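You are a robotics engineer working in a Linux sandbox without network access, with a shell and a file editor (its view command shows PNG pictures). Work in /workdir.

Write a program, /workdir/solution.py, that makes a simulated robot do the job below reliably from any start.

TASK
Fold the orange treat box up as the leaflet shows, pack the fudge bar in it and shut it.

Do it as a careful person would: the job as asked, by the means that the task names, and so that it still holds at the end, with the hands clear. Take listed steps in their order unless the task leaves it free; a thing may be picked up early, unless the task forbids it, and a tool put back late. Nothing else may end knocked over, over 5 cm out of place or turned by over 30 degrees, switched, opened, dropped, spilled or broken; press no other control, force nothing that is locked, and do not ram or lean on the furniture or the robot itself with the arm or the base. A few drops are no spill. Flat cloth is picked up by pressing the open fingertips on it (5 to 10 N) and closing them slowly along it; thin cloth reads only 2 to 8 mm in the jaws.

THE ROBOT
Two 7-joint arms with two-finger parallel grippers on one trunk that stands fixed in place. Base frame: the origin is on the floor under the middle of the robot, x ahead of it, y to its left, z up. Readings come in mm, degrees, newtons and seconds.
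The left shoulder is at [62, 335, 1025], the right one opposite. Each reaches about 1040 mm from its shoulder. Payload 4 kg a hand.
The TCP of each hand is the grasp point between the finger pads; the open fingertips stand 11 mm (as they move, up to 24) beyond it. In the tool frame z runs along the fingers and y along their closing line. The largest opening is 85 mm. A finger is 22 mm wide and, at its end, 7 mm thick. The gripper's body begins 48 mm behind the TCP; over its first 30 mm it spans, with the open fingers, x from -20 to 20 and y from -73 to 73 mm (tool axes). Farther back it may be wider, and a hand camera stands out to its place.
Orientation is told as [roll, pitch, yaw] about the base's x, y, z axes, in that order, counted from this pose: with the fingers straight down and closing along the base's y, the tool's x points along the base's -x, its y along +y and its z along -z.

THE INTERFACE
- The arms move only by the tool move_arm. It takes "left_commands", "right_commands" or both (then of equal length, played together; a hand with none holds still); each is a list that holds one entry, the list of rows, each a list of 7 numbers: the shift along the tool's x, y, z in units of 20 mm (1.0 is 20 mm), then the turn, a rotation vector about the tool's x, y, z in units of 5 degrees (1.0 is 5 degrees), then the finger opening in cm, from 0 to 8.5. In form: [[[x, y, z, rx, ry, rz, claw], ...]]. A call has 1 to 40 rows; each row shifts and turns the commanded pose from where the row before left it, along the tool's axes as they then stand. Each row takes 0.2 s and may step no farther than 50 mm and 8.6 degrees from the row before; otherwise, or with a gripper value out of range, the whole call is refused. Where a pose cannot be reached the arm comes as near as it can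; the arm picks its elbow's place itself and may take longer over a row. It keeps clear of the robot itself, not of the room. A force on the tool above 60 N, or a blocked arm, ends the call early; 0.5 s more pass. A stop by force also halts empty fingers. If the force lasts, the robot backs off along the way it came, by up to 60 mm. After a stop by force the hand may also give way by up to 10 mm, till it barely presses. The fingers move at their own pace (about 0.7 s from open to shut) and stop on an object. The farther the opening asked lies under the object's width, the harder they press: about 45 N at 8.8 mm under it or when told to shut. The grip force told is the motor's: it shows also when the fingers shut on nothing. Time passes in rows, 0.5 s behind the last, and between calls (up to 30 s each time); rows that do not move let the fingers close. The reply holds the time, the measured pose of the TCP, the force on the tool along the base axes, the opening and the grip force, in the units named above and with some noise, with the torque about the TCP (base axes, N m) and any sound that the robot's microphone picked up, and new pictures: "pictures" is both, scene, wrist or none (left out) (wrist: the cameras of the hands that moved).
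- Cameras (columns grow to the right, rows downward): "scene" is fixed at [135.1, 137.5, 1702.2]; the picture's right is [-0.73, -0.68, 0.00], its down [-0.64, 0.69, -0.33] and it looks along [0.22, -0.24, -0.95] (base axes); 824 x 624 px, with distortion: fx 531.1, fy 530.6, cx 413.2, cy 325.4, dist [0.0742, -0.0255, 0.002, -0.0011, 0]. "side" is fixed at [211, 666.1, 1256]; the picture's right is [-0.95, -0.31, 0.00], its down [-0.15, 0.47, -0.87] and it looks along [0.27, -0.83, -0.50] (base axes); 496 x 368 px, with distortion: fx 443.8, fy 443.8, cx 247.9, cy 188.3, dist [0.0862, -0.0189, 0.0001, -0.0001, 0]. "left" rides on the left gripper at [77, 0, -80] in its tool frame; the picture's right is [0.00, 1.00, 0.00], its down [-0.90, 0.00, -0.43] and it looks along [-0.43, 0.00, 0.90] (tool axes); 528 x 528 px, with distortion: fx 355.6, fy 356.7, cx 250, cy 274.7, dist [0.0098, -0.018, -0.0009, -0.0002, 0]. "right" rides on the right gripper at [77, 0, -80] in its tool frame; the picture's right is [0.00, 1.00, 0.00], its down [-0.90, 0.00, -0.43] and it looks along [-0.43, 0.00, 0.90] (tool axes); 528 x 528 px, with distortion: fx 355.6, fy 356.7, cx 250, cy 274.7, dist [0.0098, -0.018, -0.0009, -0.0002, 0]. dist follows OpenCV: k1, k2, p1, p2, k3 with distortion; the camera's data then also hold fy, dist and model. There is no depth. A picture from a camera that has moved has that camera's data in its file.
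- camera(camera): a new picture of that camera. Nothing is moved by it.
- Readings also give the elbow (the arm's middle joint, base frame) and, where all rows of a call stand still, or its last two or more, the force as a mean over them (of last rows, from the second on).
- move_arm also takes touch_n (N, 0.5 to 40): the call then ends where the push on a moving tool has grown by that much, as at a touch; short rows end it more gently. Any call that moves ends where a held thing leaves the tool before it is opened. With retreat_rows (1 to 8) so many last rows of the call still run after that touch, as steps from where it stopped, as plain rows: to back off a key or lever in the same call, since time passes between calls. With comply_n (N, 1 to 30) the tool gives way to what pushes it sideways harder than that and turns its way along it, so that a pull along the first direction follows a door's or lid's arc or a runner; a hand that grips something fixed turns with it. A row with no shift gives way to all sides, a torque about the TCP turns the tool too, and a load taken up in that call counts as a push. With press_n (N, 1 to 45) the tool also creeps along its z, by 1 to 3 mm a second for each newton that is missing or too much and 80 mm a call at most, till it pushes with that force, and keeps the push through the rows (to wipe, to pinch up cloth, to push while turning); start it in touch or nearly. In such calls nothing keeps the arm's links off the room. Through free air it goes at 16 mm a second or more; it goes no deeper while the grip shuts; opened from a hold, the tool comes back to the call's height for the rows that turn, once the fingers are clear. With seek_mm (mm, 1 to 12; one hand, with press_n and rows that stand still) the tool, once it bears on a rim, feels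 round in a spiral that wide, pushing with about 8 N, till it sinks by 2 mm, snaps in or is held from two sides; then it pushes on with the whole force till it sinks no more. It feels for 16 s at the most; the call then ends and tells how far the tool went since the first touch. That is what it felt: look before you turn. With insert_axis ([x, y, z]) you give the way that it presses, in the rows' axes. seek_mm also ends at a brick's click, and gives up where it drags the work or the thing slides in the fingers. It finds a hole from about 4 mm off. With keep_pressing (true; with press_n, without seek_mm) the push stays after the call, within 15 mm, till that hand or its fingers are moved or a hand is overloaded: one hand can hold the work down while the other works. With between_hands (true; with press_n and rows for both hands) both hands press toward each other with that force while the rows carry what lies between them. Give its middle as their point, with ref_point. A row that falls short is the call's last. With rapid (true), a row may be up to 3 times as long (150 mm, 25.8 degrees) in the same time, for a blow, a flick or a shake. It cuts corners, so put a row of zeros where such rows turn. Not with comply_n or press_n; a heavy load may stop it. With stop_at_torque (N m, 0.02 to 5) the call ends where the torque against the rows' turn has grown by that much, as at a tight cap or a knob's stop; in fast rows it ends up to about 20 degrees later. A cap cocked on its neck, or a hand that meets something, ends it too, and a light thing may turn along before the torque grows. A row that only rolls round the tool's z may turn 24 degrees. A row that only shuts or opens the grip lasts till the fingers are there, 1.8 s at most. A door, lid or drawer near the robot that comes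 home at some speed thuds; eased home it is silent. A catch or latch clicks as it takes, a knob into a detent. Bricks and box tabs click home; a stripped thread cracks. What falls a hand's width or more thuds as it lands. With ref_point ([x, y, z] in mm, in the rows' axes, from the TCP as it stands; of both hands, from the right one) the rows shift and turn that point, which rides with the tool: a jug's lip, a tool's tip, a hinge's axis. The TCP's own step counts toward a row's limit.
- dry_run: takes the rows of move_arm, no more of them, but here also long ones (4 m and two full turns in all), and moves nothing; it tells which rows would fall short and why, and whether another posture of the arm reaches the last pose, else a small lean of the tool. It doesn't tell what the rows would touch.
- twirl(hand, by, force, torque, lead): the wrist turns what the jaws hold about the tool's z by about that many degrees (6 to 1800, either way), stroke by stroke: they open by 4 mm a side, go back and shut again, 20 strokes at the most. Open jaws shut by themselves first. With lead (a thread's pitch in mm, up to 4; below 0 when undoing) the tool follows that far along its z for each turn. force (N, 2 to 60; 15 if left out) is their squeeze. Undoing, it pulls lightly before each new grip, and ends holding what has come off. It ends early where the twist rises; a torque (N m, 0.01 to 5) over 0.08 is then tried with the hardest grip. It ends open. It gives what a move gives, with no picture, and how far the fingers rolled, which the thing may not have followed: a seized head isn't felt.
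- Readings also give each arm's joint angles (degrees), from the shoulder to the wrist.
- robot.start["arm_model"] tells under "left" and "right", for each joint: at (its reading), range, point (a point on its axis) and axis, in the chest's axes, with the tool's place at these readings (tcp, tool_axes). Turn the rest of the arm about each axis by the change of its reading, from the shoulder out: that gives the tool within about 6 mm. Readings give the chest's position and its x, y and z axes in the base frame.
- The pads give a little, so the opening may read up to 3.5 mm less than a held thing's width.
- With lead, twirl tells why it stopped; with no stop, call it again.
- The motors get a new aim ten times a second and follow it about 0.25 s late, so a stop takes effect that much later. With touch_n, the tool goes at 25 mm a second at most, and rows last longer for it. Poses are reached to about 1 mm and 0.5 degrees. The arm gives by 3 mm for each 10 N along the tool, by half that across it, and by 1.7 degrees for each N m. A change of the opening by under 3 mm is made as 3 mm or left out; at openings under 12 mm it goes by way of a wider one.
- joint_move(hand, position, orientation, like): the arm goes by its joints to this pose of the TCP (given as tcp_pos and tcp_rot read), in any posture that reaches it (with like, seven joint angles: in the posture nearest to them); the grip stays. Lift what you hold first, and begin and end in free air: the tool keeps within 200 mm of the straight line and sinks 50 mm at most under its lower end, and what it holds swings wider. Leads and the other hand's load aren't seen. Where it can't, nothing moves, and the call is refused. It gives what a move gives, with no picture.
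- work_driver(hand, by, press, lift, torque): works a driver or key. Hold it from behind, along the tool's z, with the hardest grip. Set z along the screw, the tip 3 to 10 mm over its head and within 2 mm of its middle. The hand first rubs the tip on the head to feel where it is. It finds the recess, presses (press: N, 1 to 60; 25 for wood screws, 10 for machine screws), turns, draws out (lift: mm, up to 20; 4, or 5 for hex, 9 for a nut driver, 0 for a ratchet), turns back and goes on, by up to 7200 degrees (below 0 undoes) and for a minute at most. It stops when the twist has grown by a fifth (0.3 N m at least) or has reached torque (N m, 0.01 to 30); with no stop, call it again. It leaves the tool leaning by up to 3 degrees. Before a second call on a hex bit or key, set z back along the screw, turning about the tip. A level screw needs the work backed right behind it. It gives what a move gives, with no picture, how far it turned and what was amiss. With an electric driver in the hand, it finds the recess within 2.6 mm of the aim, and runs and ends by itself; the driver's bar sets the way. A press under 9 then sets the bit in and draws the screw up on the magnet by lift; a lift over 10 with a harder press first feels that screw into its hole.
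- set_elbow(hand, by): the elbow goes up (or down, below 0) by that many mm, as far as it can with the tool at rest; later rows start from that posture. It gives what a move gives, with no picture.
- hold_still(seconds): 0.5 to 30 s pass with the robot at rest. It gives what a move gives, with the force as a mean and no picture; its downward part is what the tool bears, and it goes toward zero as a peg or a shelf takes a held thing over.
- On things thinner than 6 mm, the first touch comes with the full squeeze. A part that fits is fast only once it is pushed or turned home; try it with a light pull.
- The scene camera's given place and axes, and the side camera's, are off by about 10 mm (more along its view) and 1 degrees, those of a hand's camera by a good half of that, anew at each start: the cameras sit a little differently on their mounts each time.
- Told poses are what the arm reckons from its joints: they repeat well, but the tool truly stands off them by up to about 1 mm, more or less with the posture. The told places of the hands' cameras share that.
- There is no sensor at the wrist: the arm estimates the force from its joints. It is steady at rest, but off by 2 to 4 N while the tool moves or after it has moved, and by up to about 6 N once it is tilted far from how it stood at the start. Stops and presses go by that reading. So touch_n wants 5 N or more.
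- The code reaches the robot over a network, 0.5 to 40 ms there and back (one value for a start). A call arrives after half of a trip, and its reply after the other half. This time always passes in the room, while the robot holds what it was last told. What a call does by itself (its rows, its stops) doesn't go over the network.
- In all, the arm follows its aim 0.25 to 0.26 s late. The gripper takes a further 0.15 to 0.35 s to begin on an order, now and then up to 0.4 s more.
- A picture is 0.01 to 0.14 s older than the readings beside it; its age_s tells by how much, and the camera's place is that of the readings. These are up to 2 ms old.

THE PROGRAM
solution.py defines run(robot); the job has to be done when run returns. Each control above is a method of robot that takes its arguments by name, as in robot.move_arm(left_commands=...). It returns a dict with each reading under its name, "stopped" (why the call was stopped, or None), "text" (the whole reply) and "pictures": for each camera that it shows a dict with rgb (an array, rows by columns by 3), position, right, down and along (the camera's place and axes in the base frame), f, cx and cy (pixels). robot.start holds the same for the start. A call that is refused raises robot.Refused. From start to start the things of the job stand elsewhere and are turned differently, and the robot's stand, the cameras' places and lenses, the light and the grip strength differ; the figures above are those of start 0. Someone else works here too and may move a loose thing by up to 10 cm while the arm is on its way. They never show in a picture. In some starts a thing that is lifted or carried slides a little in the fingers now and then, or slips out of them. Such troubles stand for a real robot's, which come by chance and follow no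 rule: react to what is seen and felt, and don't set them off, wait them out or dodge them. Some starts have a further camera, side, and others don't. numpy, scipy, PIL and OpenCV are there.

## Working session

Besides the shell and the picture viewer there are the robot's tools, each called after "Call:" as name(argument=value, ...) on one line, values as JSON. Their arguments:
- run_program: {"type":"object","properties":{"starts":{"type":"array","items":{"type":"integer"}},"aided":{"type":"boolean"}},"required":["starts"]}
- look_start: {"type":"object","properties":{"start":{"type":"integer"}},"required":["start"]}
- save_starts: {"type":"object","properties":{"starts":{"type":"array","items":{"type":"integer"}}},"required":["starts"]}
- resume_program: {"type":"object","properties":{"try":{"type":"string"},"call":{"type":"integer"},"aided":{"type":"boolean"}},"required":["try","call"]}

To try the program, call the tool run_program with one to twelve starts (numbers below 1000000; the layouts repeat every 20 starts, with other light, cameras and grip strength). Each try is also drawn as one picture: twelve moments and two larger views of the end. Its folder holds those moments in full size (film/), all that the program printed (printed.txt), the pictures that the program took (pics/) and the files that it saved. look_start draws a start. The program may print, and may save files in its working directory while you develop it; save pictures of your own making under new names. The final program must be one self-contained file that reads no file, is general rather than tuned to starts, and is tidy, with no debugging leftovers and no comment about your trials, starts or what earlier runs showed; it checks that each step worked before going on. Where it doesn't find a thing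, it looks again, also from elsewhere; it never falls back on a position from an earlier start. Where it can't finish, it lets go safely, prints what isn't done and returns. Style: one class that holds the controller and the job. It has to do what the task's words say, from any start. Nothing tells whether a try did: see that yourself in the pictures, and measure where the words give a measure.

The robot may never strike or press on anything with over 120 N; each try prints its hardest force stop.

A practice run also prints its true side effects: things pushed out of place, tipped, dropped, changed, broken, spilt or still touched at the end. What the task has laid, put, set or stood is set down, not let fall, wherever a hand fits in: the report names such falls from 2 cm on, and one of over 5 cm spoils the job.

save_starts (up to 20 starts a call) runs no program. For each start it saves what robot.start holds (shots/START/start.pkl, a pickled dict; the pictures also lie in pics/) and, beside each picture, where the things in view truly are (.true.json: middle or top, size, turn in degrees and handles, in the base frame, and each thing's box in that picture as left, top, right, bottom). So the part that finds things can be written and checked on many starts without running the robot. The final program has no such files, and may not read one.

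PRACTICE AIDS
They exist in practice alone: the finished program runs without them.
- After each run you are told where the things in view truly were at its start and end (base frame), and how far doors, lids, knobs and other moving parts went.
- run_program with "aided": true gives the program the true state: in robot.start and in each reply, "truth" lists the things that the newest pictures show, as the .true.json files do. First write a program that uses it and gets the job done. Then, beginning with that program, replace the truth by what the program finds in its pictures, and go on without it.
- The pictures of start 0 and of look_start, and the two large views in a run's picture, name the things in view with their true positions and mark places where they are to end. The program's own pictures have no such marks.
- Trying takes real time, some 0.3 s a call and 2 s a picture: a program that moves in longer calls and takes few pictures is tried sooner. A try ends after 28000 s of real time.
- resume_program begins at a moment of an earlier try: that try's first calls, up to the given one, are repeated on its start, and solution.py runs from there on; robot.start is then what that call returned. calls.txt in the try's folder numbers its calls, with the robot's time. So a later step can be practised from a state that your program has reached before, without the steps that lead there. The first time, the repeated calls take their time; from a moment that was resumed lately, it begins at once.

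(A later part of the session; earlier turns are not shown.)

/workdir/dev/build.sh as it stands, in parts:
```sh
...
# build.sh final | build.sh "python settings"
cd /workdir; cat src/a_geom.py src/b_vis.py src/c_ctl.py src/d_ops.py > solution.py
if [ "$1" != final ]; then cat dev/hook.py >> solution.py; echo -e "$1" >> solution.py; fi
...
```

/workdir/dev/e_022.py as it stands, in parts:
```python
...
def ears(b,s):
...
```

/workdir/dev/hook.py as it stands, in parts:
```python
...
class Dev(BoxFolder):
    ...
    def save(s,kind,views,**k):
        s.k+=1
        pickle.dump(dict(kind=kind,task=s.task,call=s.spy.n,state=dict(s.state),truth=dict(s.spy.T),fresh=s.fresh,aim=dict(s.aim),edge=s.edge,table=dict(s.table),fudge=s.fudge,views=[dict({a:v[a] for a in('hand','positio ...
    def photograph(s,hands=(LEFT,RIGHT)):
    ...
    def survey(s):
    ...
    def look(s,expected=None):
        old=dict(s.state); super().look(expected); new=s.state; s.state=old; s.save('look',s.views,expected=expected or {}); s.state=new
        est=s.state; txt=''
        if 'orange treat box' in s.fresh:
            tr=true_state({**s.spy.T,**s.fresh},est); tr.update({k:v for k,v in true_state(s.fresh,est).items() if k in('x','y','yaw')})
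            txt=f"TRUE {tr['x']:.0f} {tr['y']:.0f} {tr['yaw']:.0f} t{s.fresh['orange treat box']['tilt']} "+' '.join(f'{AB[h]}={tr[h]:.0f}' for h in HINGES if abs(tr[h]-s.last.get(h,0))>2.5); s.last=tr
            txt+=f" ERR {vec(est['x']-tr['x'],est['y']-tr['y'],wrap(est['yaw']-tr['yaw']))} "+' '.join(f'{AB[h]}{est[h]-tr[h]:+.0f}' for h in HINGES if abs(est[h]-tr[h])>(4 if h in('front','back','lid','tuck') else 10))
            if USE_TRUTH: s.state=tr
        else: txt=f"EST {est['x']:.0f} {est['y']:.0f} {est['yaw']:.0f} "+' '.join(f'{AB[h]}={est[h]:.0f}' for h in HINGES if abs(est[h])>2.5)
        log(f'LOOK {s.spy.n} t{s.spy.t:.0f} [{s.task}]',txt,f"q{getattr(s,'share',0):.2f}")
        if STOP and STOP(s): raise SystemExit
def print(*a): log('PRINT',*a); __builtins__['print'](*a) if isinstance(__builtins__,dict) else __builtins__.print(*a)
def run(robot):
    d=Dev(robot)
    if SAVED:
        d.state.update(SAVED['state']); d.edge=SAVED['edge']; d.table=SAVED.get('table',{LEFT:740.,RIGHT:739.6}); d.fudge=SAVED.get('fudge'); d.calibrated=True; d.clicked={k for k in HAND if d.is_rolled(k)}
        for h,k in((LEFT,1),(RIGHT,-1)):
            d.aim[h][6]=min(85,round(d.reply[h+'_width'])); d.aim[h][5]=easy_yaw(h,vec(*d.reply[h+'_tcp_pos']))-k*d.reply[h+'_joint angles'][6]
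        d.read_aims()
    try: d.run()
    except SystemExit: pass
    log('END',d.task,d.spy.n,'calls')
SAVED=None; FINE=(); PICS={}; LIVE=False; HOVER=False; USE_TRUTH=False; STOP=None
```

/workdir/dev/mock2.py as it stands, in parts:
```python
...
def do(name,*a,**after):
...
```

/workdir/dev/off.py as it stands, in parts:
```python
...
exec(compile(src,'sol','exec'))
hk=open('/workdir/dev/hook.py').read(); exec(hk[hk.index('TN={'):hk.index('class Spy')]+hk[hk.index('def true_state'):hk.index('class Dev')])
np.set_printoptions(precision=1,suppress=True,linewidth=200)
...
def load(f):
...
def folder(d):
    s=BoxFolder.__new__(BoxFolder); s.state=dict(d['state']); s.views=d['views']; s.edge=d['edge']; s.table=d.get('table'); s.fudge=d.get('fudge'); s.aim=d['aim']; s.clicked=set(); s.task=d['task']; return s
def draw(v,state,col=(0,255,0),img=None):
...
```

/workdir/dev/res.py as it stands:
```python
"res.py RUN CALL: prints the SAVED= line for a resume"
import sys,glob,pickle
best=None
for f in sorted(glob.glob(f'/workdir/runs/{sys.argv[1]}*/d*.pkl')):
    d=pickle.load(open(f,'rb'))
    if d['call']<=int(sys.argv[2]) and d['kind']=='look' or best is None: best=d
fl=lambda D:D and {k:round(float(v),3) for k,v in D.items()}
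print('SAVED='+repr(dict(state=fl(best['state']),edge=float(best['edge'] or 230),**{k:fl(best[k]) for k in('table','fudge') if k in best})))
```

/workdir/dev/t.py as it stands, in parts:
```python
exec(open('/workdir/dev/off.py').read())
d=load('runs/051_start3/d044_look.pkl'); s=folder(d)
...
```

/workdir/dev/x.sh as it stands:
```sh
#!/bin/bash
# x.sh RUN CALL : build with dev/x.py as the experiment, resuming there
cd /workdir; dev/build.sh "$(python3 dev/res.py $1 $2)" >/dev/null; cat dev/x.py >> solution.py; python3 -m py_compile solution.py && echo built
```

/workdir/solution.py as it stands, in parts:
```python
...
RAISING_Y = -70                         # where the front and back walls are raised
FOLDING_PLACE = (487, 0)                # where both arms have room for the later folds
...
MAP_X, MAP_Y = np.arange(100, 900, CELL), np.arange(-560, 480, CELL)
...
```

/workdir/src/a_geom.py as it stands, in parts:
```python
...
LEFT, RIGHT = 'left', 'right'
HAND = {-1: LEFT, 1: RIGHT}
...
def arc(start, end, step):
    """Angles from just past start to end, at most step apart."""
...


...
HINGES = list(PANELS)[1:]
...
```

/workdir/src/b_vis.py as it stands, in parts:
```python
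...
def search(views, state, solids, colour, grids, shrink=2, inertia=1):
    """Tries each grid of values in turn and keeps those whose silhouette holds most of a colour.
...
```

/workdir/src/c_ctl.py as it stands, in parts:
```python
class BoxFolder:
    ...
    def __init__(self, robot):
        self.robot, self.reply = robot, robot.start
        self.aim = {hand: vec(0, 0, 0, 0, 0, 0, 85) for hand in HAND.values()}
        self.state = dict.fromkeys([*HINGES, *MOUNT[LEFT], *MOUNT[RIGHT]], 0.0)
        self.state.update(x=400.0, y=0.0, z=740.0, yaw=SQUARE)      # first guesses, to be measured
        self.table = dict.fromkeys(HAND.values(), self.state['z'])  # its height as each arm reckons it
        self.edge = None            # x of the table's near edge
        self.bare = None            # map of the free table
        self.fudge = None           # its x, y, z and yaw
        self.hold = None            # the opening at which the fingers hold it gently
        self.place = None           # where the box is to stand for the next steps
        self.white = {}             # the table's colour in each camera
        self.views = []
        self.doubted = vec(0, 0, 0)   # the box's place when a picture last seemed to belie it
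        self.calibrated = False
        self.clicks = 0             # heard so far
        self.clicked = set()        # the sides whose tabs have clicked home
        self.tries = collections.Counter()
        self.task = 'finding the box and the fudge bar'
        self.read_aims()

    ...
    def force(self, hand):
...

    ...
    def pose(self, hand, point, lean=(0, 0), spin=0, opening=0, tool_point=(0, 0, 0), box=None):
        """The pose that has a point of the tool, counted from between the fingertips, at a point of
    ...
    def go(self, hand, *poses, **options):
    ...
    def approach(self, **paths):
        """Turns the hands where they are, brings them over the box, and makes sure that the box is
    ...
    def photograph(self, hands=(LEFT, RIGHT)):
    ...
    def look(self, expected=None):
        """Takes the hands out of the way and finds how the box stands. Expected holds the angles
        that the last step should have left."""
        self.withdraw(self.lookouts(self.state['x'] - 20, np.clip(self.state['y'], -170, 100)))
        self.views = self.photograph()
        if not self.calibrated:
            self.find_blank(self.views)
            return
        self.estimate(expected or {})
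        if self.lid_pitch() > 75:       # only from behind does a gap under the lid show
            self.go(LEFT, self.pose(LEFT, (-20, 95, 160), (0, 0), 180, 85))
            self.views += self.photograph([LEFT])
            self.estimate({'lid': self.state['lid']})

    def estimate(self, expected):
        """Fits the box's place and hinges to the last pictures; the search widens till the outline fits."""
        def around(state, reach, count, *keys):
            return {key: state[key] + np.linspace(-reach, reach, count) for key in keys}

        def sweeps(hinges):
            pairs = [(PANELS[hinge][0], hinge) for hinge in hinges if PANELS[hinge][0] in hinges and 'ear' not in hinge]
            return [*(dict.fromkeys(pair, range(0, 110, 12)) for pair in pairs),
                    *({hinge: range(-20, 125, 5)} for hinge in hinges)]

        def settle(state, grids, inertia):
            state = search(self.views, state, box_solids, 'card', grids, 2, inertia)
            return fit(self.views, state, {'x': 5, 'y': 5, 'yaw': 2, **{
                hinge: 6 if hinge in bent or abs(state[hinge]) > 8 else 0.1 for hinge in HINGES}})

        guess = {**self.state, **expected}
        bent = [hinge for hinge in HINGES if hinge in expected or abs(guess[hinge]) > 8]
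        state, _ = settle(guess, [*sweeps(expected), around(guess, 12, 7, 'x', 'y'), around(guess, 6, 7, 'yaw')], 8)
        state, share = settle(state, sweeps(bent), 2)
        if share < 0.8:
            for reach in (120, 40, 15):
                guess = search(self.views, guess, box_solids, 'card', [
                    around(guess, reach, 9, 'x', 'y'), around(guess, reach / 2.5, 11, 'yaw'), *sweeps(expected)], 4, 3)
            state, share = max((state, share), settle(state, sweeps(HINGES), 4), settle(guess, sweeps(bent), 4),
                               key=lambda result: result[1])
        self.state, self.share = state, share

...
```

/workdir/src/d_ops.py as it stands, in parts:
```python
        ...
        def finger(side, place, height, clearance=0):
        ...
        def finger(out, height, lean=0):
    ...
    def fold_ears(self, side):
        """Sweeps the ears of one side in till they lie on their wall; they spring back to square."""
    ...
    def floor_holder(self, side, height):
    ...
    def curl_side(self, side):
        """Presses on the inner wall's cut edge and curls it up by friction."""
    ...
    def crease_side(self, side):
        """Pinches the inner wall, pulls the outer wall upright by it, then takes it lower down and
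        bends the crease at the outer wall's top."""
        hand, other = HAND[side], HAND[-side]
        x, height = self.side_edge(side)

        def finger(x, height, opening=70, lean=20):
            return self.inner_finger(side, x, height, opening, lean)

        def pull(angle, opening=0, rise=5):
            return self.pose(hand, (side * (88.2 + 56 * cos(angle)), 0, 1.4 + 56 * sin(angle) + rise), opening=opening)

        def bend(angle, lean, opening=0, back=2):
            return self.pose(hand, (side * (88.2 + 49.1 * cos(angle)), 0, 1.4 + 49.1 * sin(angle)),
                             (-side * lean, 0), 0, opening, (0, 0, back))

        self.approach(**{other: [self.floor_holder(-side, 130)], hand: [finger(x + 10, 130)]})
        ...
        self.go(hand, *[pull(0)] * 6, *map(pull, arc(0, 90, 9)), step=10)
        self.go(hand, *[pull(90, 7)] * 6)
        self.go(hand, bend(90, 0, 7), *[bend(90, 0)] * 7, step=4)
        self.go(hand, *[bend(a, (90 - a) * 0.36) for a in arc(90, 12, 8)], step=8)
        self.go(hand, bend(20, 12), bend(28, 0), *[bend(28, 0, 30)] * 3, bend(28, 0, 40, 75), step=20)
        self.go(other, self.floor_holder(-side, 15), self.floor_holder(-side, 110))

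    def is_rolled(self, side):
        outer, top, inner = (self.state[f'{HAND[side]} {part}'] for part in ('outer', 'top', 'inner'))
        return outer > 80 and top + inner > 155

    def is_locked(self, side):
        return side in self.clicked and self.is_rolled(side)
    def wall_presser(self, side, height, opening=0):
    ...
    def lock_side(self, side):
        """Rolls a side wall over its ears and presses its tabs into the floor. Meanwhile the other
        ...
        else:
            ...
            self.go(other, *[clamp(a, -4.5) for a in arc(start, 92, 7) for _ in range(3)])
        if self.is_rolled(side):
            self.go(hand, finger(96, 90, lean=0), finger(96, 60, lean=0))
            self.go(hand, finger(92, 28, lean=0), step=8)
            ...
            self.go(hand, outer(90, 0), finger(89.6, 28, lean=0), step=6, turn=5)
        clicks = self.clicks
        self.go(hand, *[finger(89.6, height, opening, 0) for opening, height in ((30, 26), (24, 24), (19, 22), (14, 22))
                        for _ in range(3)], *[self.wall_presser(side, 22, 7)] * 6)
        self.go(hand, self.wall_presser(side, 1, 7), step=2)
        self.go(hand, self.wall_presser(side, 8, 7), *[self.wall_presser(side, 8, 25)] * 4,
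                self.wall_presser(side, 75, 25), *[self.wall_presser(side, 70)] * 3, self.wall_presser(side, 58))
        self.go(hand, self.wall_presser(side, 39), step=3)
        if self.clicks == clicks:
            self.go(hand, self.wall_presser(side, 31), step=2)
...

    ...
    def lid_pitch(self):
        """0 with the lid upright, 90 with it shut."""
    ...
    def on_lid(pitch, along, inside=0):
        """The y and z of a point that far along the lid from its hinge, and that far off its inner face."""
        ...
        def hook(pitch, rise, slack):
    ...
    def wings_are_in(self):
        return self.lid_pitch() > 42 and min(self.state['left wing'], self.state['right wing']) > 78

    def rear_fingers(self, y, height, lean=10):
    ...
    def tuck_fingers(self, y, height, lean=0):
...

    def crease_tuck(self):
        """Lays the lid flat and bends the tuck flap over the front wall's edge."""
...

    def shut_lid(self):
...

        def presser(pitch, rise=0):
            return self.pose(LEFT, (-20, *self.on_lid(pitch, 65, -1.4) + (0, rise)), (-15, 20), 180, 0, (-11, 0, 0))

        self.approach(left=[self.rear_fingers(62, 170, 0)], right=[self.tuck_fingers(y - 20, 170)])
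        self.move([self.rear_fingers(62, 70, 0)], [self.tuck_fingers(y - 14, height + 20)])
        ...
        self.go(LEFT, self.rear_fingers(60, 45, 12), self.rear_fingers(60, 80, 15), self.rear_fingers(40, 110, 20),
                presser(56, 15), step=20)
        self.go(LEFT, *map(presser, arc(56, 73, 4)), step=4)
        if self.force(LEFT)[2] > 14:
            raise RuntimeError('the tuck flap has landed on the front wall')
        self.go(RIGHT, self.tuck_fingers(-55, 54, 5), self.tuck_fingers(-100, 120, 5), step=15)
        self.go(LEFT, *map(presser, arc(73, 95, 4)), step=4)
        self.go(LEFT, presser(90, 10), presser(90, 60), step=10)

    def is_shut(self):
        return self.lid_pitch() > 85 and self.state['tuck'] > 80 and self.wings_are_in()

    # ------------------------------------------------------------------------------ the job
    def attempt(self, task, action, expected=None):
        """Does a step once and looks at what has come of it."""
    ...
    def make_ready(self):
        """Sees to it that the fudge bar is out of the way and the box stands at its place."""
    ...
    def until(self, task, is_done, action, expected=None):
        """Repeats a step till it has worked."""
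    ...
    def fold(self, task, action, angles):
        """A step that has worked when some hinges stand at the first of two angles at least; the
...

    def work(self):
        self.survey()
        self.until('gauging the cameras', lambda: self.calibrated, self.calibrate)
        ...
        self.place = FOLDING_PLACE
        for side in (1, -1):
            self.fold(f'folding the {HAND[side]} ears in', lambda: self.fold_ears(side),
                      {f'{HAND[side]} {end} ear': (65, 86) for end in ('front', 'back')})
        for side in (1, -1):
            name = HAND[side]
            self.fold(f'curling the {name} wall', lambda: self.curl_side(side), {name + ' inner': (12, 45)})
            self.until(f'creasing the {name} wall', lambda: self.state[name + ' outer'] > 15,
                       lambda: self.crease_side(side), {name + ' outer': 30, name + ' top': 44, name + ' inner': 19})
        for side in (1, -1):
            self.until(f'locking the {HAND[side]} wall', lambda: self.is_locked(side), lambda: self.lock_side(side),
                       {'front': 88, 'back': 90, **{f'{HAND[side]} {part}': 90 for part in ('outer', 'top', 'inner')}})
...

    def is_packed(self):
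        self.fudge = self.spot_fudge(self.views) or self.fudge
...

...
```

```bash
cd /workdir; cp -r src dev/src_051; python3 - <<'E'
import re
def sub(f,a,b,n=1):
    s=open(f).read(); assert s.count(a)==n,(a,s.count(a)); open(f,'w').write(s.replace(a,b))
C='src/c_ctl.py'; D='src/d_ops.py'
sub(C,"""        self.clicked = set()        # the sides whose tabs have clicked home
""","""        self.creased = set()        # the sides that are ready to be rolled over
        self.clicked = set()        # the sides whose tabs have clicked home
        self.loose = HINGES         # the hinges that no lock holds
""")
sub(C,"""        if self.lid_pitch() > 75:       # only from behind does a gap under the lid show
            self.go(LEFT, self.pose(LEFT, (-20, 95, 160), (0, 0), 180, 85))
            self.views += self.photograph([LEFT])
            self.estimate({'lid': self.state['lid']})
""","""        if self.tuck_is_in():           # only from behind does a small gap under the lid show
            self.go(LEFT, self.pose(LEFT, (-20, 95, 160), (0, 0), 180, 85))
            self.views += self.photograph([LEFT])
            self.state = search(self.views, {**self.state, 'lid': 91}, box_solids, 'card',
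                                [{'lid': range(60, 91)}], inertia=100)
""")
sub(C,"for hinge in HINGES}})","for hinge in self.loose}})")
sub(C,"bent = [hinge for hinge in HINGES if","bent = [hinge for hinge in self.loose if")
sub(C,"settle(state, sweeps(HINGES), 4)","settle(state, sweeps(self.loose), 4)")
sub(C,"""        guess = {**self.state, **expected}
""","""        expected = {hinge: angle for hinge, angle in expected.items() if hinge in self.loose}
        guess = {**self.state, **expected}
""")
sub(D,"""        self.go(hand, *[pull(90, 7)] * 6)
        self.go(hand, bend(90, 0, 7), *[bend(90, 0)] * 7, step=4)
""","""        for opening in (9, 13, 17):
            self.go(hand, *[pull(90, opening)] * 7)
            if self.reply[hand + '_grasp_force'] < 6:
                break
        self.go(hand, bend(90, 0, opening), *[bend(90, 0)] * 8, step=4)
        if self.force(hand)[2] > 11 or not 1.5 < self.reply[hand + '_width'] < 6:
            raise RuntimeError('the fingers do not hold the wall at its crease')
""")
sub(D,"""*[bend(28, 0, 30)] * 3, bend(28, 0, 40, 75), step=20)
        self.go(other, self.floor_holder(-side, 15), self.floor_holder(-side, 110))

    def is_rolled(self, side):
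        outer, top, inner = (self.state[f'{HAND[side]} {part}'] for part in ('outer', 'top', 'inner'))
        return outer > 80 and top + inner > 155
""","""*[bend(28, 0, 30)] * 3, bend(28, 0, 40, 75), step=20)
        self.go(other, self.floor_holder(-side, 15), self.floor_holder(-side, 110))
        self.creased.add(side)

    def is_rolled(self, side):
        \"\"\"A side wall stays upright only when it is hooked over its ears.\"\"\"
        return self.state[HAND[side] + ' outer'] > 75
""")
sub(D,"""        if self.is_rolled(side):
            self.go(hand, finger(96, 90""","""        clicks = self.clicks
        if self.is_rolled(side):
            self.go(hand, finger(96, 90""")
sub(D,"""        clicks = self.clicks
        self.go(hand, *[finger(89.6, height, opening, 0) for opening, height in ((30, 26), (24, 24), (19, 22), (14, 22))
                        for _ in range(3)], *[self.wall_presser(side, 22, 7)] * 6)
        self.go(hand, self.wall_presser(side, 1, 7), step=2)
        self.go(hand, self.wall_presser(side, 8, 7), *""","""        self.go(hand, *[finger(89.6, height, opening, 0) for opening, height in ((30, 26), (24, 24), (19, 22), (14, 22))
                        for _ in range(3)], *[self.wall_presser(side, 22, 6.5)] * 6)
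        if self.force(hand)[2] > 14 or self.reply[hand + '_width'] > 14:
            self.creased.discard(side)
            raise RuntimeError('the inner wall has not rolled over')
        self.go(hand, self.wall_presser(side, 1, 6.5), step=2, touch_n=35)
        self.go(hand, self.wall_presser(side, 8, 6.5), *""")
sub(D,"""        def presser(pitch, rise=0):
            return self.pose(LEFT, (-20, *self.on_lid(pitch, 65, -1.4) + (0, rise)), (-15, 20), 180, 0, (-11, 0, 0))

""","")
sub(D,"""    def crease_tuck(self):""","""    def lid_presser(self, pitch, rise=0):
        return self.pose(LEFT, (-20, *self.on_lid(pitch, 65, -1.4) + (0, rise)), (-15, 20), 180, 0, (-11, 0, 0))

    def crease_tuck(self):""")
sub(D,"""                presser(56, 15), step=20)
        self.go(LEFT, *map(presser, arc(56, 73, 4)), step=4)
        if self.force(LEFT)[2] > 14:
            raise RuntimeError('the tuck flap has landed on the front wall')
        self.go(RIGHT, self.tuck_fingers(-55, 54, 5), self.tuck_fingers(-100, 120, 5), step=15)
        self.go(LEFT, *map(presser, arc(73, 95, 4)), step=4)
        self.go(LEFT, presser(90, 10), presser(90, 60), step=10)

    def is_shut(self):
        return self.lid_pitch() > 85 and self.state['tuck'] > 80 and self.wings_are_in()
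""","""                self.lid_presser(56, 15), step=20)
        if self.go(LEFT, *map(self.lid_presser, arc(56, 73, 4)), step=4, touch_n=17):
            raise RuntimeError('the tuck flap has landed on the front wall')
        self.go(RIGHT, self.tuck_fingers(-55, 54, 5), self.tuck_fingers(-100, 120, 5), step=15)
        self.press_lid(73)

    def press_lid(self, start):
        self.go(LEFT, *map(self.lid_presser, arc(start, 95, 4)), step=4, touch_n=30)
        self.go(LEFT, self.lid_presser(90, 10), self.lid_presser(90, 60), step=10)

    def press_lid_home(self):
        start = self.lid_pitch()
        self.approach(left=[self.lid_presser(start, 100)])
        self.go(LEFT, self.lid_presser(start, 12))
        self.press_lid(start)

    def tuck_is_in(self):
        return self.lid_pitch() > 70 and self.state['tuck'] > 70

    def is_shut(self):
        return self.lid_pitch() > 86 and self.tuck_is_in() and self.wings_are_in()
""")
sub(D,"""        return self.lid_pitch() > 42 and min(self.state['left wing'], self.state['right wing']) > 78
""","""        return self.lid_pitch() > 42 and min(self.state['left wing'], self.state['right wing']) > (
            45 if self.tuck_is_in() else 70)
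""")
s=open(D).read(); a=s.index("        for side in (1, -1):\n            name = HAND[side]"); b=s.index("    def is_packed")
s=s[:a]+"""        for side in (1, -1):
            self.prepare_side(side)
        for side in (1, -1):
            self.finish_side(side)
        self.make_ready()
        self.place = None
        self.until('packing the fudge bar', self.is_packed, self.pack_fudge)
        self.close_box()

"""+s[b:]
s=s.replace("""    def work(self):
""","""    def prepare_side(self, side):
        name = HAND[side]
        if self.state[name + ' outer'] < 15:
            self.fold(f'curling the {name} wall', lambda: self.curl_side(side), {name + ' inner': (12, 45)})
        self.until(f'creasing the {name} wall', lambda: side in self.creased and self.state[name + ' outer'] > 15,
                   lambda: self.crease_side(side), {name + ' outer': 30, name + ' top': 44, name + ' inner': 19})

    def finish_side(self, side):
        name = HAND[side]
        square = dict.fromkeys(['front', 'back', *(f'{name} {part}' for part in ('outer', 'top', 'inner'))], 90)
        while not self.is_locked(side):
            if not self.is_rolled(side):
                self.prepare_side(side)
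            self.make_ready()
            self.attempt(f'locking the {name} wall', lambda: self.lock_side(side), square)
        square.update({name + ' front ear': 90, name + ' back ear': 90})
        self.state.update(square)
        self.loose = [hinge for hinge in self.loose if hinge not in square]

    def close_box(self):
        while not self.is_shut():
            if not self.wings_are_in():
                self.attempt('folding the wings in', self.fold_wings, {'lid': 64, 'left wing': 88, 'right wing': 88})
            elif self.state['tuck'] < 10:
                self.attempt('creasing the tuck flap', self.crease_tuck, {'lid': 64, 'tuck': 23})
            elif not self.tuck_is_in():
                self.attempt('shutting the lid', self.shut_lid, {'lid': 91, 'tuck': 90})
            else:
                self.attempt('pressing the lid home', self.press_lid_home, {'lid': 91})

    def work(self):
""")
open(D,'w').write(s)
sub('dev/off.py',"s.clicked=set(); s.task=d['task']; return s","s.clicked=set(); s.task=d['task']; s.loose=d.get('loose',HINGES); return s")
sub('dev/hook.py',"fudge=s.fudge,views","fudge=s.fudge,loose=s.loose,after=dict(s.after or s.state),creased=set(s.creased),clicked=set(s.clicked),hold=s.hold,place=s.place,bare=s.bare,white=s.white,views")
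sub('dev/hook.py',"s.k=0;","s.k=0; s.after=None;")
sub('dev/hook.py',"new=s.state; s.state=old; s.save('look',s.views,expected=expected or {}); s.state=new","new=s.after=s.state; s.state=old; s.save('look',s.views,expected=expected or {}); s.state=new; s.after=None")
E
cat dev/build.sh; cat dev/mock2.py | head -60; cat dev/x.py
```

```text
#!/bin/bash
# build.sh final | build.sh "python settings"
cd /workdir; cat src/a_geom.py src/b_vis.py src/c_ctl.py src/d_ops.py > solution.py
if [ "$1" != final ]; then cat dev/hook.py >> solution.py; echo -e "$1" >> solution.py; fi
python3 -m py_compile solution.py && python3 -m pyflakes solution.py 2>/dev/null | head; echo built
"calls every step against a kinematic stand-in with drawn pictures; reports gaps between the hands and low parts"
import sys,os,numpy as np,cv2
os.makedirs('/tmp/mock',exist_ok=True); os.chdir('/tmp/mock')
exec(''.join(open(f'/workdir/src/{f}.py').read() for f in('a_geom','b_vis','c_ctl','d_ops')))
def spheres(p,R,wd):
    w=wd/2;t=tip_length(wd);S=[]
    for s in(-1,1):
        for x in(-6,6): S+=[(x,s*(w+5),t-d,5.5) for d in(6,16,26,36)]
        k=np.array([s*(w+22),t-50]);e=np.array([s*(55+w*.15),-65-w*.5])
        S+=[(0,s*(w+8),t-44,13)]+[(x,*(k+(e-k)*u),9) for u in(0,.33,.66,1) for x in(-8,8)]
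    S+=[(0,0,-68,22),(0,-22,-80,22),(0,22,-80,22),(0,0,-120,39),(0,0,-150,39),(0,0,-190,40),(0,0,-230,44),(0,0,-270,48),(0,0,-310,52),(-42,0,-94,16),(-42,0,-112,16),(80,0,-100,22),(55,0,-115,8)]+[(60,y,-155,22) for y in(-28,0,28)]
    S=np.array(S); return p+S[:,:3]@R.T,S[:,3]
W=dict.fromkeys([*HINGES,*MOUNT[LEFT],*MOUNT[RIGHT]],0.); W.update(x=427,y=-117,z=740,yaw=-173); FU=dict(x=400,y=120,z=740,yaw=30)
class M:
    class Refused(Exception): pass
    def __init__(s):
        s.p={'left':vec(490,260,1000),'right':vec(490,-200,1000)}; s.R={h:FINGERS_DOWN.copy() for h in s.p}; s.w={h:85 for h in s.p}; s.stop=None; s.gap=999; s.low=999; s.rows=0; s.start=s.rep()
    def rep(s):
        d=dict(time=0,stopped=s.stop,text='',pictures={}); s.stop=None
        for h in s.p: d.update({h+'_tcp_pos':s.p[h].copy(),h+'_tcp_rot':Rotation.from_matrix(s.R[h]@FINGERS_DOWN).as_euler('xyz',degrees=True),h+'_width':s.w[h],h+'_wrist_force':np.zeros(3),h+'_moment':np.zeros(3),h+'_grasp_force':3,h+'_joint angles':[0,20,-25,88,10,74,0]})
        return d
    def camera(s,camera):
        R=s.R[camera]; A=np.array([[0,1,0],[-.903,0,-.4296],[-.4296,0,.903]])@R.T
        v=dict(position=s.p[camera]+R@vec(77,0,-80),right=A[0],down=A[1],along=A[2],f=355.6,fy=356.7,cx=250,cy=274.7,dist=np.zeros(5)); u=dict(v,hand=camera,axes=A,blue=np.zeros((528,528)))
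        im=np.full((528,528,3),(90,60,40),np.uint8); g=np.array([[[x+a,y+b,740] for a in(0,100) for b in(0,100)] for x in range(230,900,100) for y in range(-400,500,100)])
        im[silhouette(u,W,list(g))>0]=200; im[silhouette(u,W,box_solids(W))>0]=(200,110,40); im[silhouette(u,W,fudge_solids(FU))>0]=(110,60,170)
        return dict(s.rep(),pictures={camera:dict(v,rgb=im)})
    def hold_still(s,**k): return s.rep()
    def joint_move(s,hand,position,orientation,like): s.p[hand]=vec(*position); s.R[hand]=Rotation.from_euler('xyz',orientation,degrees=True).as_matrix()@FINGERS_DOWN; return s.rep()
    def move_arm(s,left_commands=None,right_commands=None,**k):
        C={h:c[0] for h,c in(('left',left_commands),('right',right_commands)) if c}
        for i in range(len(next(iter(C.values())))):
            s.rows+=1
            for h in C:
                r=np.array(C[h][i]); assert np.linalg.norm(r[:3])*20<=50 and (np.linalg.norm(r[3:6])*5<=8.6 or np.abs(r[:5]).max()<1e-6) and 0<=r[6]<=8.5,r
                s.p[h]=s.p[h]+s.R[h]@r[:3]*20; s.R[h]=s.R[h]@rotation(*r[3:6]*5); s.w[h]=r[6]*10
            (P,a),(Q,b)=[spheres(s.p[h]+(0,0,max(0,742-(s.p[h]+s.R[h][:,2]*tip_length(s.w[h]))[2])),s.R[h],s.w[h]) for h in s.p]
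            g=(np.linalg.norm(P[:,None]-Q[None],axis=2)-a[:,None]-b[None]).min()
            if g<s.gap:
                f=sys._getframe(1)
                while f.f_code.co_name in('go','move','carry','approach'): f=f.f_back
                s.gap=g; s.where=f'{f.f_code.co_name}:{f.f_lineno-f.f_code.co_firstlineno}'
            s.low=min(s.low,(P[:,2]-a)[a>6].min()-740,(Q[:,2]-b)[b>6].min()-740)
            if 'touch_n' in k and min((s.p[h]+s.R[h][:,2]*tip_length(s.w[h]))[2] for h in C)<742: s.stop='touch'; break
        return s.rep()
m=M(); J=BoxFolder(m)
def est(expected):
    if '-v' in sys.argv: BoxFolder.estimate(J,expected)
    J.state.update({k:W[k] for k in[*HINGES,'x','y','yaw']})
J.estimate=est
def do(name,*a,**after):
    m.gap=m.low=999; m.rows=0; m.where=''; getattr(J,name)(*a); W.update({k.replace('_',' '):v for k,v in after.items()}); J.look({k.replace('_',' '):v for k,v in after.items() if k.replace('_',' ') in HINGES}); print(f'{name}{a or ""} gap {m.gap:.0f}@{m.where} low {m.low:.0f} rows {m.rows}',end=' | ')
do('survey'); do('calibrate'); J.place=(350,-70); print(J.edge,J.calibrated,J.fudge_is_clear()); do('park_fudge'); FU.update(J.fudge); FU.update(x=350,y=220); J.fudge.update(FU)
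do('shift_blank',x=352,y=-70,yaw=-90); do('break_back_crease',back=16); do('break_front_crease',front=15); do('raise_front',front=69); do('raise_back',back=65); J.place=FOLDING_PLACE; do('drag_tray',x=487,y=0)
do('fold_ears',1,right_front_ear=88,right_back_ear=88,front=53,back=48); do('fold_ears',-1,left_front_ear=88,left_back_ear=88)
do('curl_side',1,right_inner=45); do('crease_side',1,right_outer=29,right_top=36,right_inner=21); do('curl_side',-1,left_inner=45); do('crease_side',-1,left_outer=29,left_top=36,left_inner=21)
do('lock_side',1,right_outer=90,right_top=90,right_inner=90,front=88,back=88); do('lock_side',-1,left_outer=90,left_top=90,left_inner=90); do('pack_fudge'); FU.update(x=487,y=0,yaw=90,z=743)
do('fold_wings',lid=65,left_wing=88,right_wing=88); do('crease_tuck',tuck=23); do('shut_lid',lid=92,tuck=90); J.let_go(); print()
LIVE=True
def work(s):
    def raw(ws,dz=0,pic=False):
        r=s.robot.move_arm(left_commands=[[[0,0,dz/20,0,0,0,w/10] for w in ws]],**(dict(pictures='wrist') if pic else {})); log('grip',ws,dz,r['left_width'],r['left_grasp_force'],r['stopped'],s.spy.seen.get('fudge bar') if pic else '')
    raw((66,56,56,56,45,45,45,45),0,True)
    raw((52,)*4); raw((43,)*4); raw((52,)*4); raw((41,)*4,0,True); raw((52,)*4); raw((45,)*4); raw((52,)*4,-2); raw((45,)*4,0,True)
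Dev.work=work
```

```bash
cd /workdir; python3 - <<'E'
def sub(f,a,b,n=1):
    s=open(f).read(); assert s.count(a)==n,(a,s.count(a)); open(f,'w').write(s.replace(a,b))
sub('dev/mock2.py',"h+'_width':s.w[h]","h+'_width':max(3,s.w[h])")
sub('dev/mock2.py',"do('shut_lid',lid=92,tuck=90);","do('shut_lid',lid=80,tuck=90); do('press_lid_home',lid=92); print(J.state['lid'],J.is_shut());")
open('dev/res.py','w').write('''"res.py RUN CALL: prints the SAVED= line for a resume"
import sys,glob,pickle
best=None
for f in sorted(glob.glob(f'/workdir/runs/{sys.argv[1]}*/d*look.pkl')):
    d=pickle.load(open(f,'rb'))
    if d['call']<=int(sys.argv[2]) or best is None: best=d
fl=lambda D:D and {k:round(float(v),3) for k,v in D.items()}
if 'after' not in best:
    sys.argv=sys.argv[:1]; exec(open('/workdir/dev/off.py').read()); best['after']=load([f for f in glob.glob(f'{os.path.dirname(f)}/d*look.pkl') if pickle.load(open(f,'rb'))['call']==best['call']][0])['true']
print('SAVED='+repr(dict(state=fl(best['after']),edge=float(best['edge'] or 230),**{k:fl(best[k]) for k in('table','fudge') if k in best},**{k:best[k] for k in('loose','creased','clicked','hold') if k in best})))
''')
sub('dev/hook.py',"d.clicked={k for k in HAND if d.is_rolled(k)}","d.bare=np.uint8((MAP_X>d.edge)&(MAP_X<d.edge+400)&(abs(MAP_Y[:,None])<340)); d.__dict__.update({k:SAVED[k] for k in('loose','creased','clicked','hold') if k in SAVED})")
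s=open('src/d_ops.py').read(); a=s.index("    def work(self):"); b=s.index("    def is_packed")
s=s[:a]+'''    def raise_ends(self):
        self.place = max(345, self.edge + 122), RAISING_Y
        self.fold('creasing the back wall', self.break_back_crease, {'back': (7, 16)})
        self.fold('creasing the front wall', self.break_front_crease, {'front': (7, 15)})
        self.fold('raising the front wall', self.raise_front, {'front': (55, 69)})
        self.fold('raising the back wall', self.raise_back, {'back': (52, 65)})

    def build_sides(self):
        self.place = FOLDING_PLACE
        for side in (1, -1):
            self.fold(f'folding the {HAND[side]} ears in', lambda: self.fold_ears(side),
                      {f'{HAND[side]} {end} ear': (65, 86) for end in ('front', 'back')})
        for side in (1, -1):
            self.prepare_side(side)
        for side in (1, -1):
            self.finish_side(side)

    def pack(self):
        self.make_ready()
        self.place = None
        self.until('packing the fudge bar', self.is_packed, self.pack_fudge)

    def work(self):
        self.survey()
        self.until('gauging the cameras', lambda: self.calibrated, self.calibrate)
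        self.raise_ends()
        self.build_sides()
        self.pack()
        self.close_box()

'''+s[b:]
open('src/d_ops.py','w').write(s)
E
python3 dev/mock2.py 2>&1 | tail -5 | cut -c1-1500
cat > dev/x.py <<'E'
def work(s):
    s.look({}); s.build_sides(); s.pack(); s.close_box()
Dev.work=work
E
dev/x.sh 051_start7 203; grep -n "^SAVED={" solution.py | cut -c1-300; sed -n 200,205p runs/051_start7/calls.txt | cut -c1-150
```

```text
survey gap 190@withdraw:8 low 33 rows 50 | calibrate gap 86@calibrate:6 low 292 rows 33 | 230.0 True False
park_fudge gap 170@withdraw:8 low 35 rows 75 | shift_blank gap 137@withdraw:8 low 33 rows 77 | break_back_crease gap 88@withdraw:8 low 17 rows 93 | break_front_crease gap 56@break_front_crease:9 low 17 rows 81 | raise_front gap 48@raise_front:15 low 17 rows 91 | raise_back gap 61@raise_back:17 low 20 rows 102 | drag_tray gap 73@drag_tray:9 low 47 rows 62 | fold_ears(1,) gap 99@fold_ears:19 low 25 rows 113 | fold_ears(-1,) gap 99@fold_ears:19 low 25 rows 113 | curl_side(1,) gap 91@curl_side:17 low 27 rows 87 | crease_side(1,) gap 36@crease_side:28 low 28 rows 124 | curl_side(-1,) gap 91@curl_side:17 low 27 rows 87 | crease_side(-1,) gap 36@crease_side:28 low 28 rows 124 | lock_side(1,) gap 44@lock_side:35 low 33 rows 150 | lock_side(-1,) gap 44@lock_side:35 low 33 rows 132 | pack_fudge gap 148@pack_fudge:8 low 36 rows 106 | fold_wings gap 10@fold_wings:23 low 85 rows 144 | crease_tuck gap 31@crease_tuck:8 low 57 rows 89 | shut_lid gap 11@shut_lid:13 low 63 rows 129 | press_lid_home gap 90@look:10 low 63 rows 46 | 91 True

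built
1374:SAVED={'state': {'front': 54.2, 'back': 48.3, 'lid': -1.2, 'tuck': 1.3, 'left front ear': 87.6, 'left back ear': 83.8, 'left outer': 0.2, 'left top': 0.6, 'left inner': -0.0, 'left wing': 0.1, 'right front ear': 88.1, 'right back ear': 80.1, 'right outer': 26.9, 'right top': 1.4, 'right inner':
200 507.8 s joint_move
201 520.5 s joint_move
202 520.5 s camera
203 520.6 s camera
204 529.1 s move_arm
205 530.8 s move_arm
```

Call:
resume_program(try="051_start7", call=203, aided=true)

```text
start 7: the program ran to its end; ended at 958 s after 172 calls; force stops 0; side effects: none; picture: runs/052_start7/film.png
truly, at the start (base frame, mm): orange treat box middle [414.0, -85.0, 741.0], turned -133.0 degrees; fudge bar middle [373.0, 108.0, 751.0], turned 106.0 degrees; orange treat box inside top [417.0, -88.0, 743.0], turned -133.0 degrees; orange treat box lid middle [527.0, -188.0, 741.0], turned to -0.0 degrees (shut 90.0, open 0.0); orange treat box right lid wing middle [463.0, -259.0, 741.0], turned to 0.0 degrees (shut 90.0, open 0.0); orange treat box tuck flap middle [579.0, -237.0, 741.0], turned to -0.0 degrees (shut 90.0, open 0.0); orange treat box back wall middle [471.0, -137.0, 741.0], turned to -0.0 degrees (shut 90.0, open 0.0); orange treat box left front ear middle [431.0, 45.0, 741.0], turned to -0.0 degrees (shut 90.0, open 0.0); orange treat box right back ear middle [397.0, -215.0, 741.0], turned to 0.0 degrees (shut 90.0, open 0.0); orange treat box left inner wall middle [528.0, 39.0, 741.0], turned to 0.0 degrees (shut 90.0, open 0.0); orange treat box left wall top middle [509.0, 19.0, 741.0], turned to 0.0 degrees (shut 90.0, open 0.0); orange treat box left outer wall middle [491.0, -2.0, 741.0], turned to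 -0.0 degrees (shut 90.0, open 0.0); orange treat box left lid wing middle [591.0, -119.0, 741.0], turned to 0.0 degrees (shut 90.0, open 0.0); orange treat box right outer wall middle [338.0, -168.0, 741.0], turned to -0.0 degrees (shut 90.0, open 0.0); orange treat box left back ear middle [543.0, -57.0, 741.0], turned to 0.0 degrees (shut 90.0, open 0.0); orange treat box front wall middle [358.0, -33.0, 741.0], turned to 0.0 degrees (shut 90.0, open 0.0)
truly, at the end (base frame, mm): orange treat box middle [494.0, 0.0, 741.0], turned -93.0 degrees; fudge bar middle [485.0, 0.0, 754.0], turned 85.0 degrees; orange treat box inside top [498.0, -1.0, 743.0], turned -93.0 degrees; orange treat box back wall middle [545.0, -3.0, 766.0], turned to 91.1 degrees (shut 90.0, open 0.0); orange treat box lid middle [494.0, 0.0, 788.0], turned to 91.5 degrees (shut 90.0, open 0.0); orange treat box left wall top middle [498.0, 85.0, 791.0], turned to 90.2 degrees (shut 90.0, open 0.0); orange treat box left back ear middle [527.0, 83.0, 764.0], turned to 89.4 degrees (shut 90.0, open 0.0); orange treat box left lid wing middle [498.0, 77.0, 771.0], turned to 88.6 degrees (shut 90.0, open 0.0); orange treat box left inner wall middle [498.0, 81.0, 766.0], turned to 89.0 degrees (shut 90.0, open 0.0); orange treat box right wall top middle [489.0, -85.0, 791.0], turned to 87.8 degrees (shut 90.0, open 0.0); orange treat box left outer wall middle [498.0, 88.0, 766.0], turned to 89.4 degrees (shut 90.0, open 0.0); orange treat box right back ear middle [519.0, -87.0, 764.0], turned to 89.4 degrees (shut 90.0, open 0.0); orange treat box right lid wing middle [490.0, -78.0, 771.0], turned to 88.6 degrees (shut 90.0, open 0.0); orange treat box right inner wall middle [490.0,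 -82.0, 767.0], turned to 91.3 degrees (shut 90.0, open 0.0); orange treat box left front ear middle [468.0, 86.0, 765.0], turned to 89.4 degrees (shut 90.0, open 0.0); orange treat box right outer wall middle [489.0, -89.0, 766.0], turned to 89.4 degrees (shut 90.0, open 0.0)
truly, parts that move: orange treat box lid turns from 90 (shut) to 0 (open) degrees: -0 at the start, -1.4 to 91.5 on the way, 91.5 at the end; orange treat box right lid wing turns from 90 (shut) to 0 (open) degrees: 0 at the start, 0 to 95.5 on the way, 88.6 at the end; orange treat box tuck flap turns from 90 (shut) to 0 (open) degrees: -0 at the start, -0 to 111.8 on the way, 87.9 at the end; orange treat box back wall turns from 90 (shut) to 0 (open) degrees: -0 at the start, -0 to 135.2 on the way, 91.1 at the end; orange treat box left front ear turns from 90 (shut) to 0 (open) degrees: -0 at the start, -5 to 172 on the way, 89.4 at the end; orange treat box right back ear turns from 90 (shut) to 0 (open) degrees: 0 at the start, -0.9 to 159.4 on the way, 89.4 at the end; orange treat box left inner wall turns from 90 (shut) to 0 (open) degrees: 0 at the start, 0 to 108.6 on the way, 89 at the end; orange treat box left wall top turns from 90 (shut) to 0 (open) degrees: 0 at the start, -1.5 to 93.3 on the way, 90.2 at the end
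The box is folded, packed and shut.
```

```bash
cd /workdir; dev/L "" 052 170 | tail -12; dev/build.sh ""
```

```text
 fudge true [357.0, 189.0, 751.0] -180.0 t 0 est-true [ 4. 1. -1.]
LOOK 56 t666 [creasing the left wall] TRUE 492 -1 -91 t0 lO=31 lT=47 lI=18 ERR [ 1.1 -0.2 -0.6] rT+17 rI-18 q0.89
 fudge true [357.0, 189.0, 751.0] -180.0 t 0 est-true [ 4. 1. -0.3]
LOOK 76 t717 [locking the right wall] TRUE 493 -1 -91 t0 F=86 B=90 rbe=89 rO=89 rT=88 rI=91 ERR [ 0.5 -0.6 -0.8] q0.95
LOOK 95 t775 [locking the left wall] TRUE 493 -1 -91 t0 F=89 lbe=89 lO=89 lT=90 lI=89 ERR [ 0.5 -0.7 -1. ] q0.95
LOOK 117 t818 [packing the fudge bar] TRUE 492 -1 -91 t0 ERR [ 0.5 -0.2 -1.1] q0.95
 fudge true [485.0, -2.0, 754.0] 86.0 t 0 est-true [ 1. 2. -0.7]
LOOK 138 t865 [folding the wings in] TRUE 493 -1 -92 t0 lid=59 lw=88 rw=88 ERR [-0.3 -0.4 -0.8] q0.96
LOOK 152 t905 [creasing the tuck flap] TRUE 495 0 -92 t0 lid=66 tk=22 ERR [-0.3 -0.5 -1. ] q0.93
LOOK 172 t958 [shutting the lid] TRUE 494 -0 -93 t0 lid=92 tk=88 ERR [-0.1 -0.4 -0.7] q0.96
PRINT The box is folded, packed and shut.
END shutting the lid 172 calls
built
```

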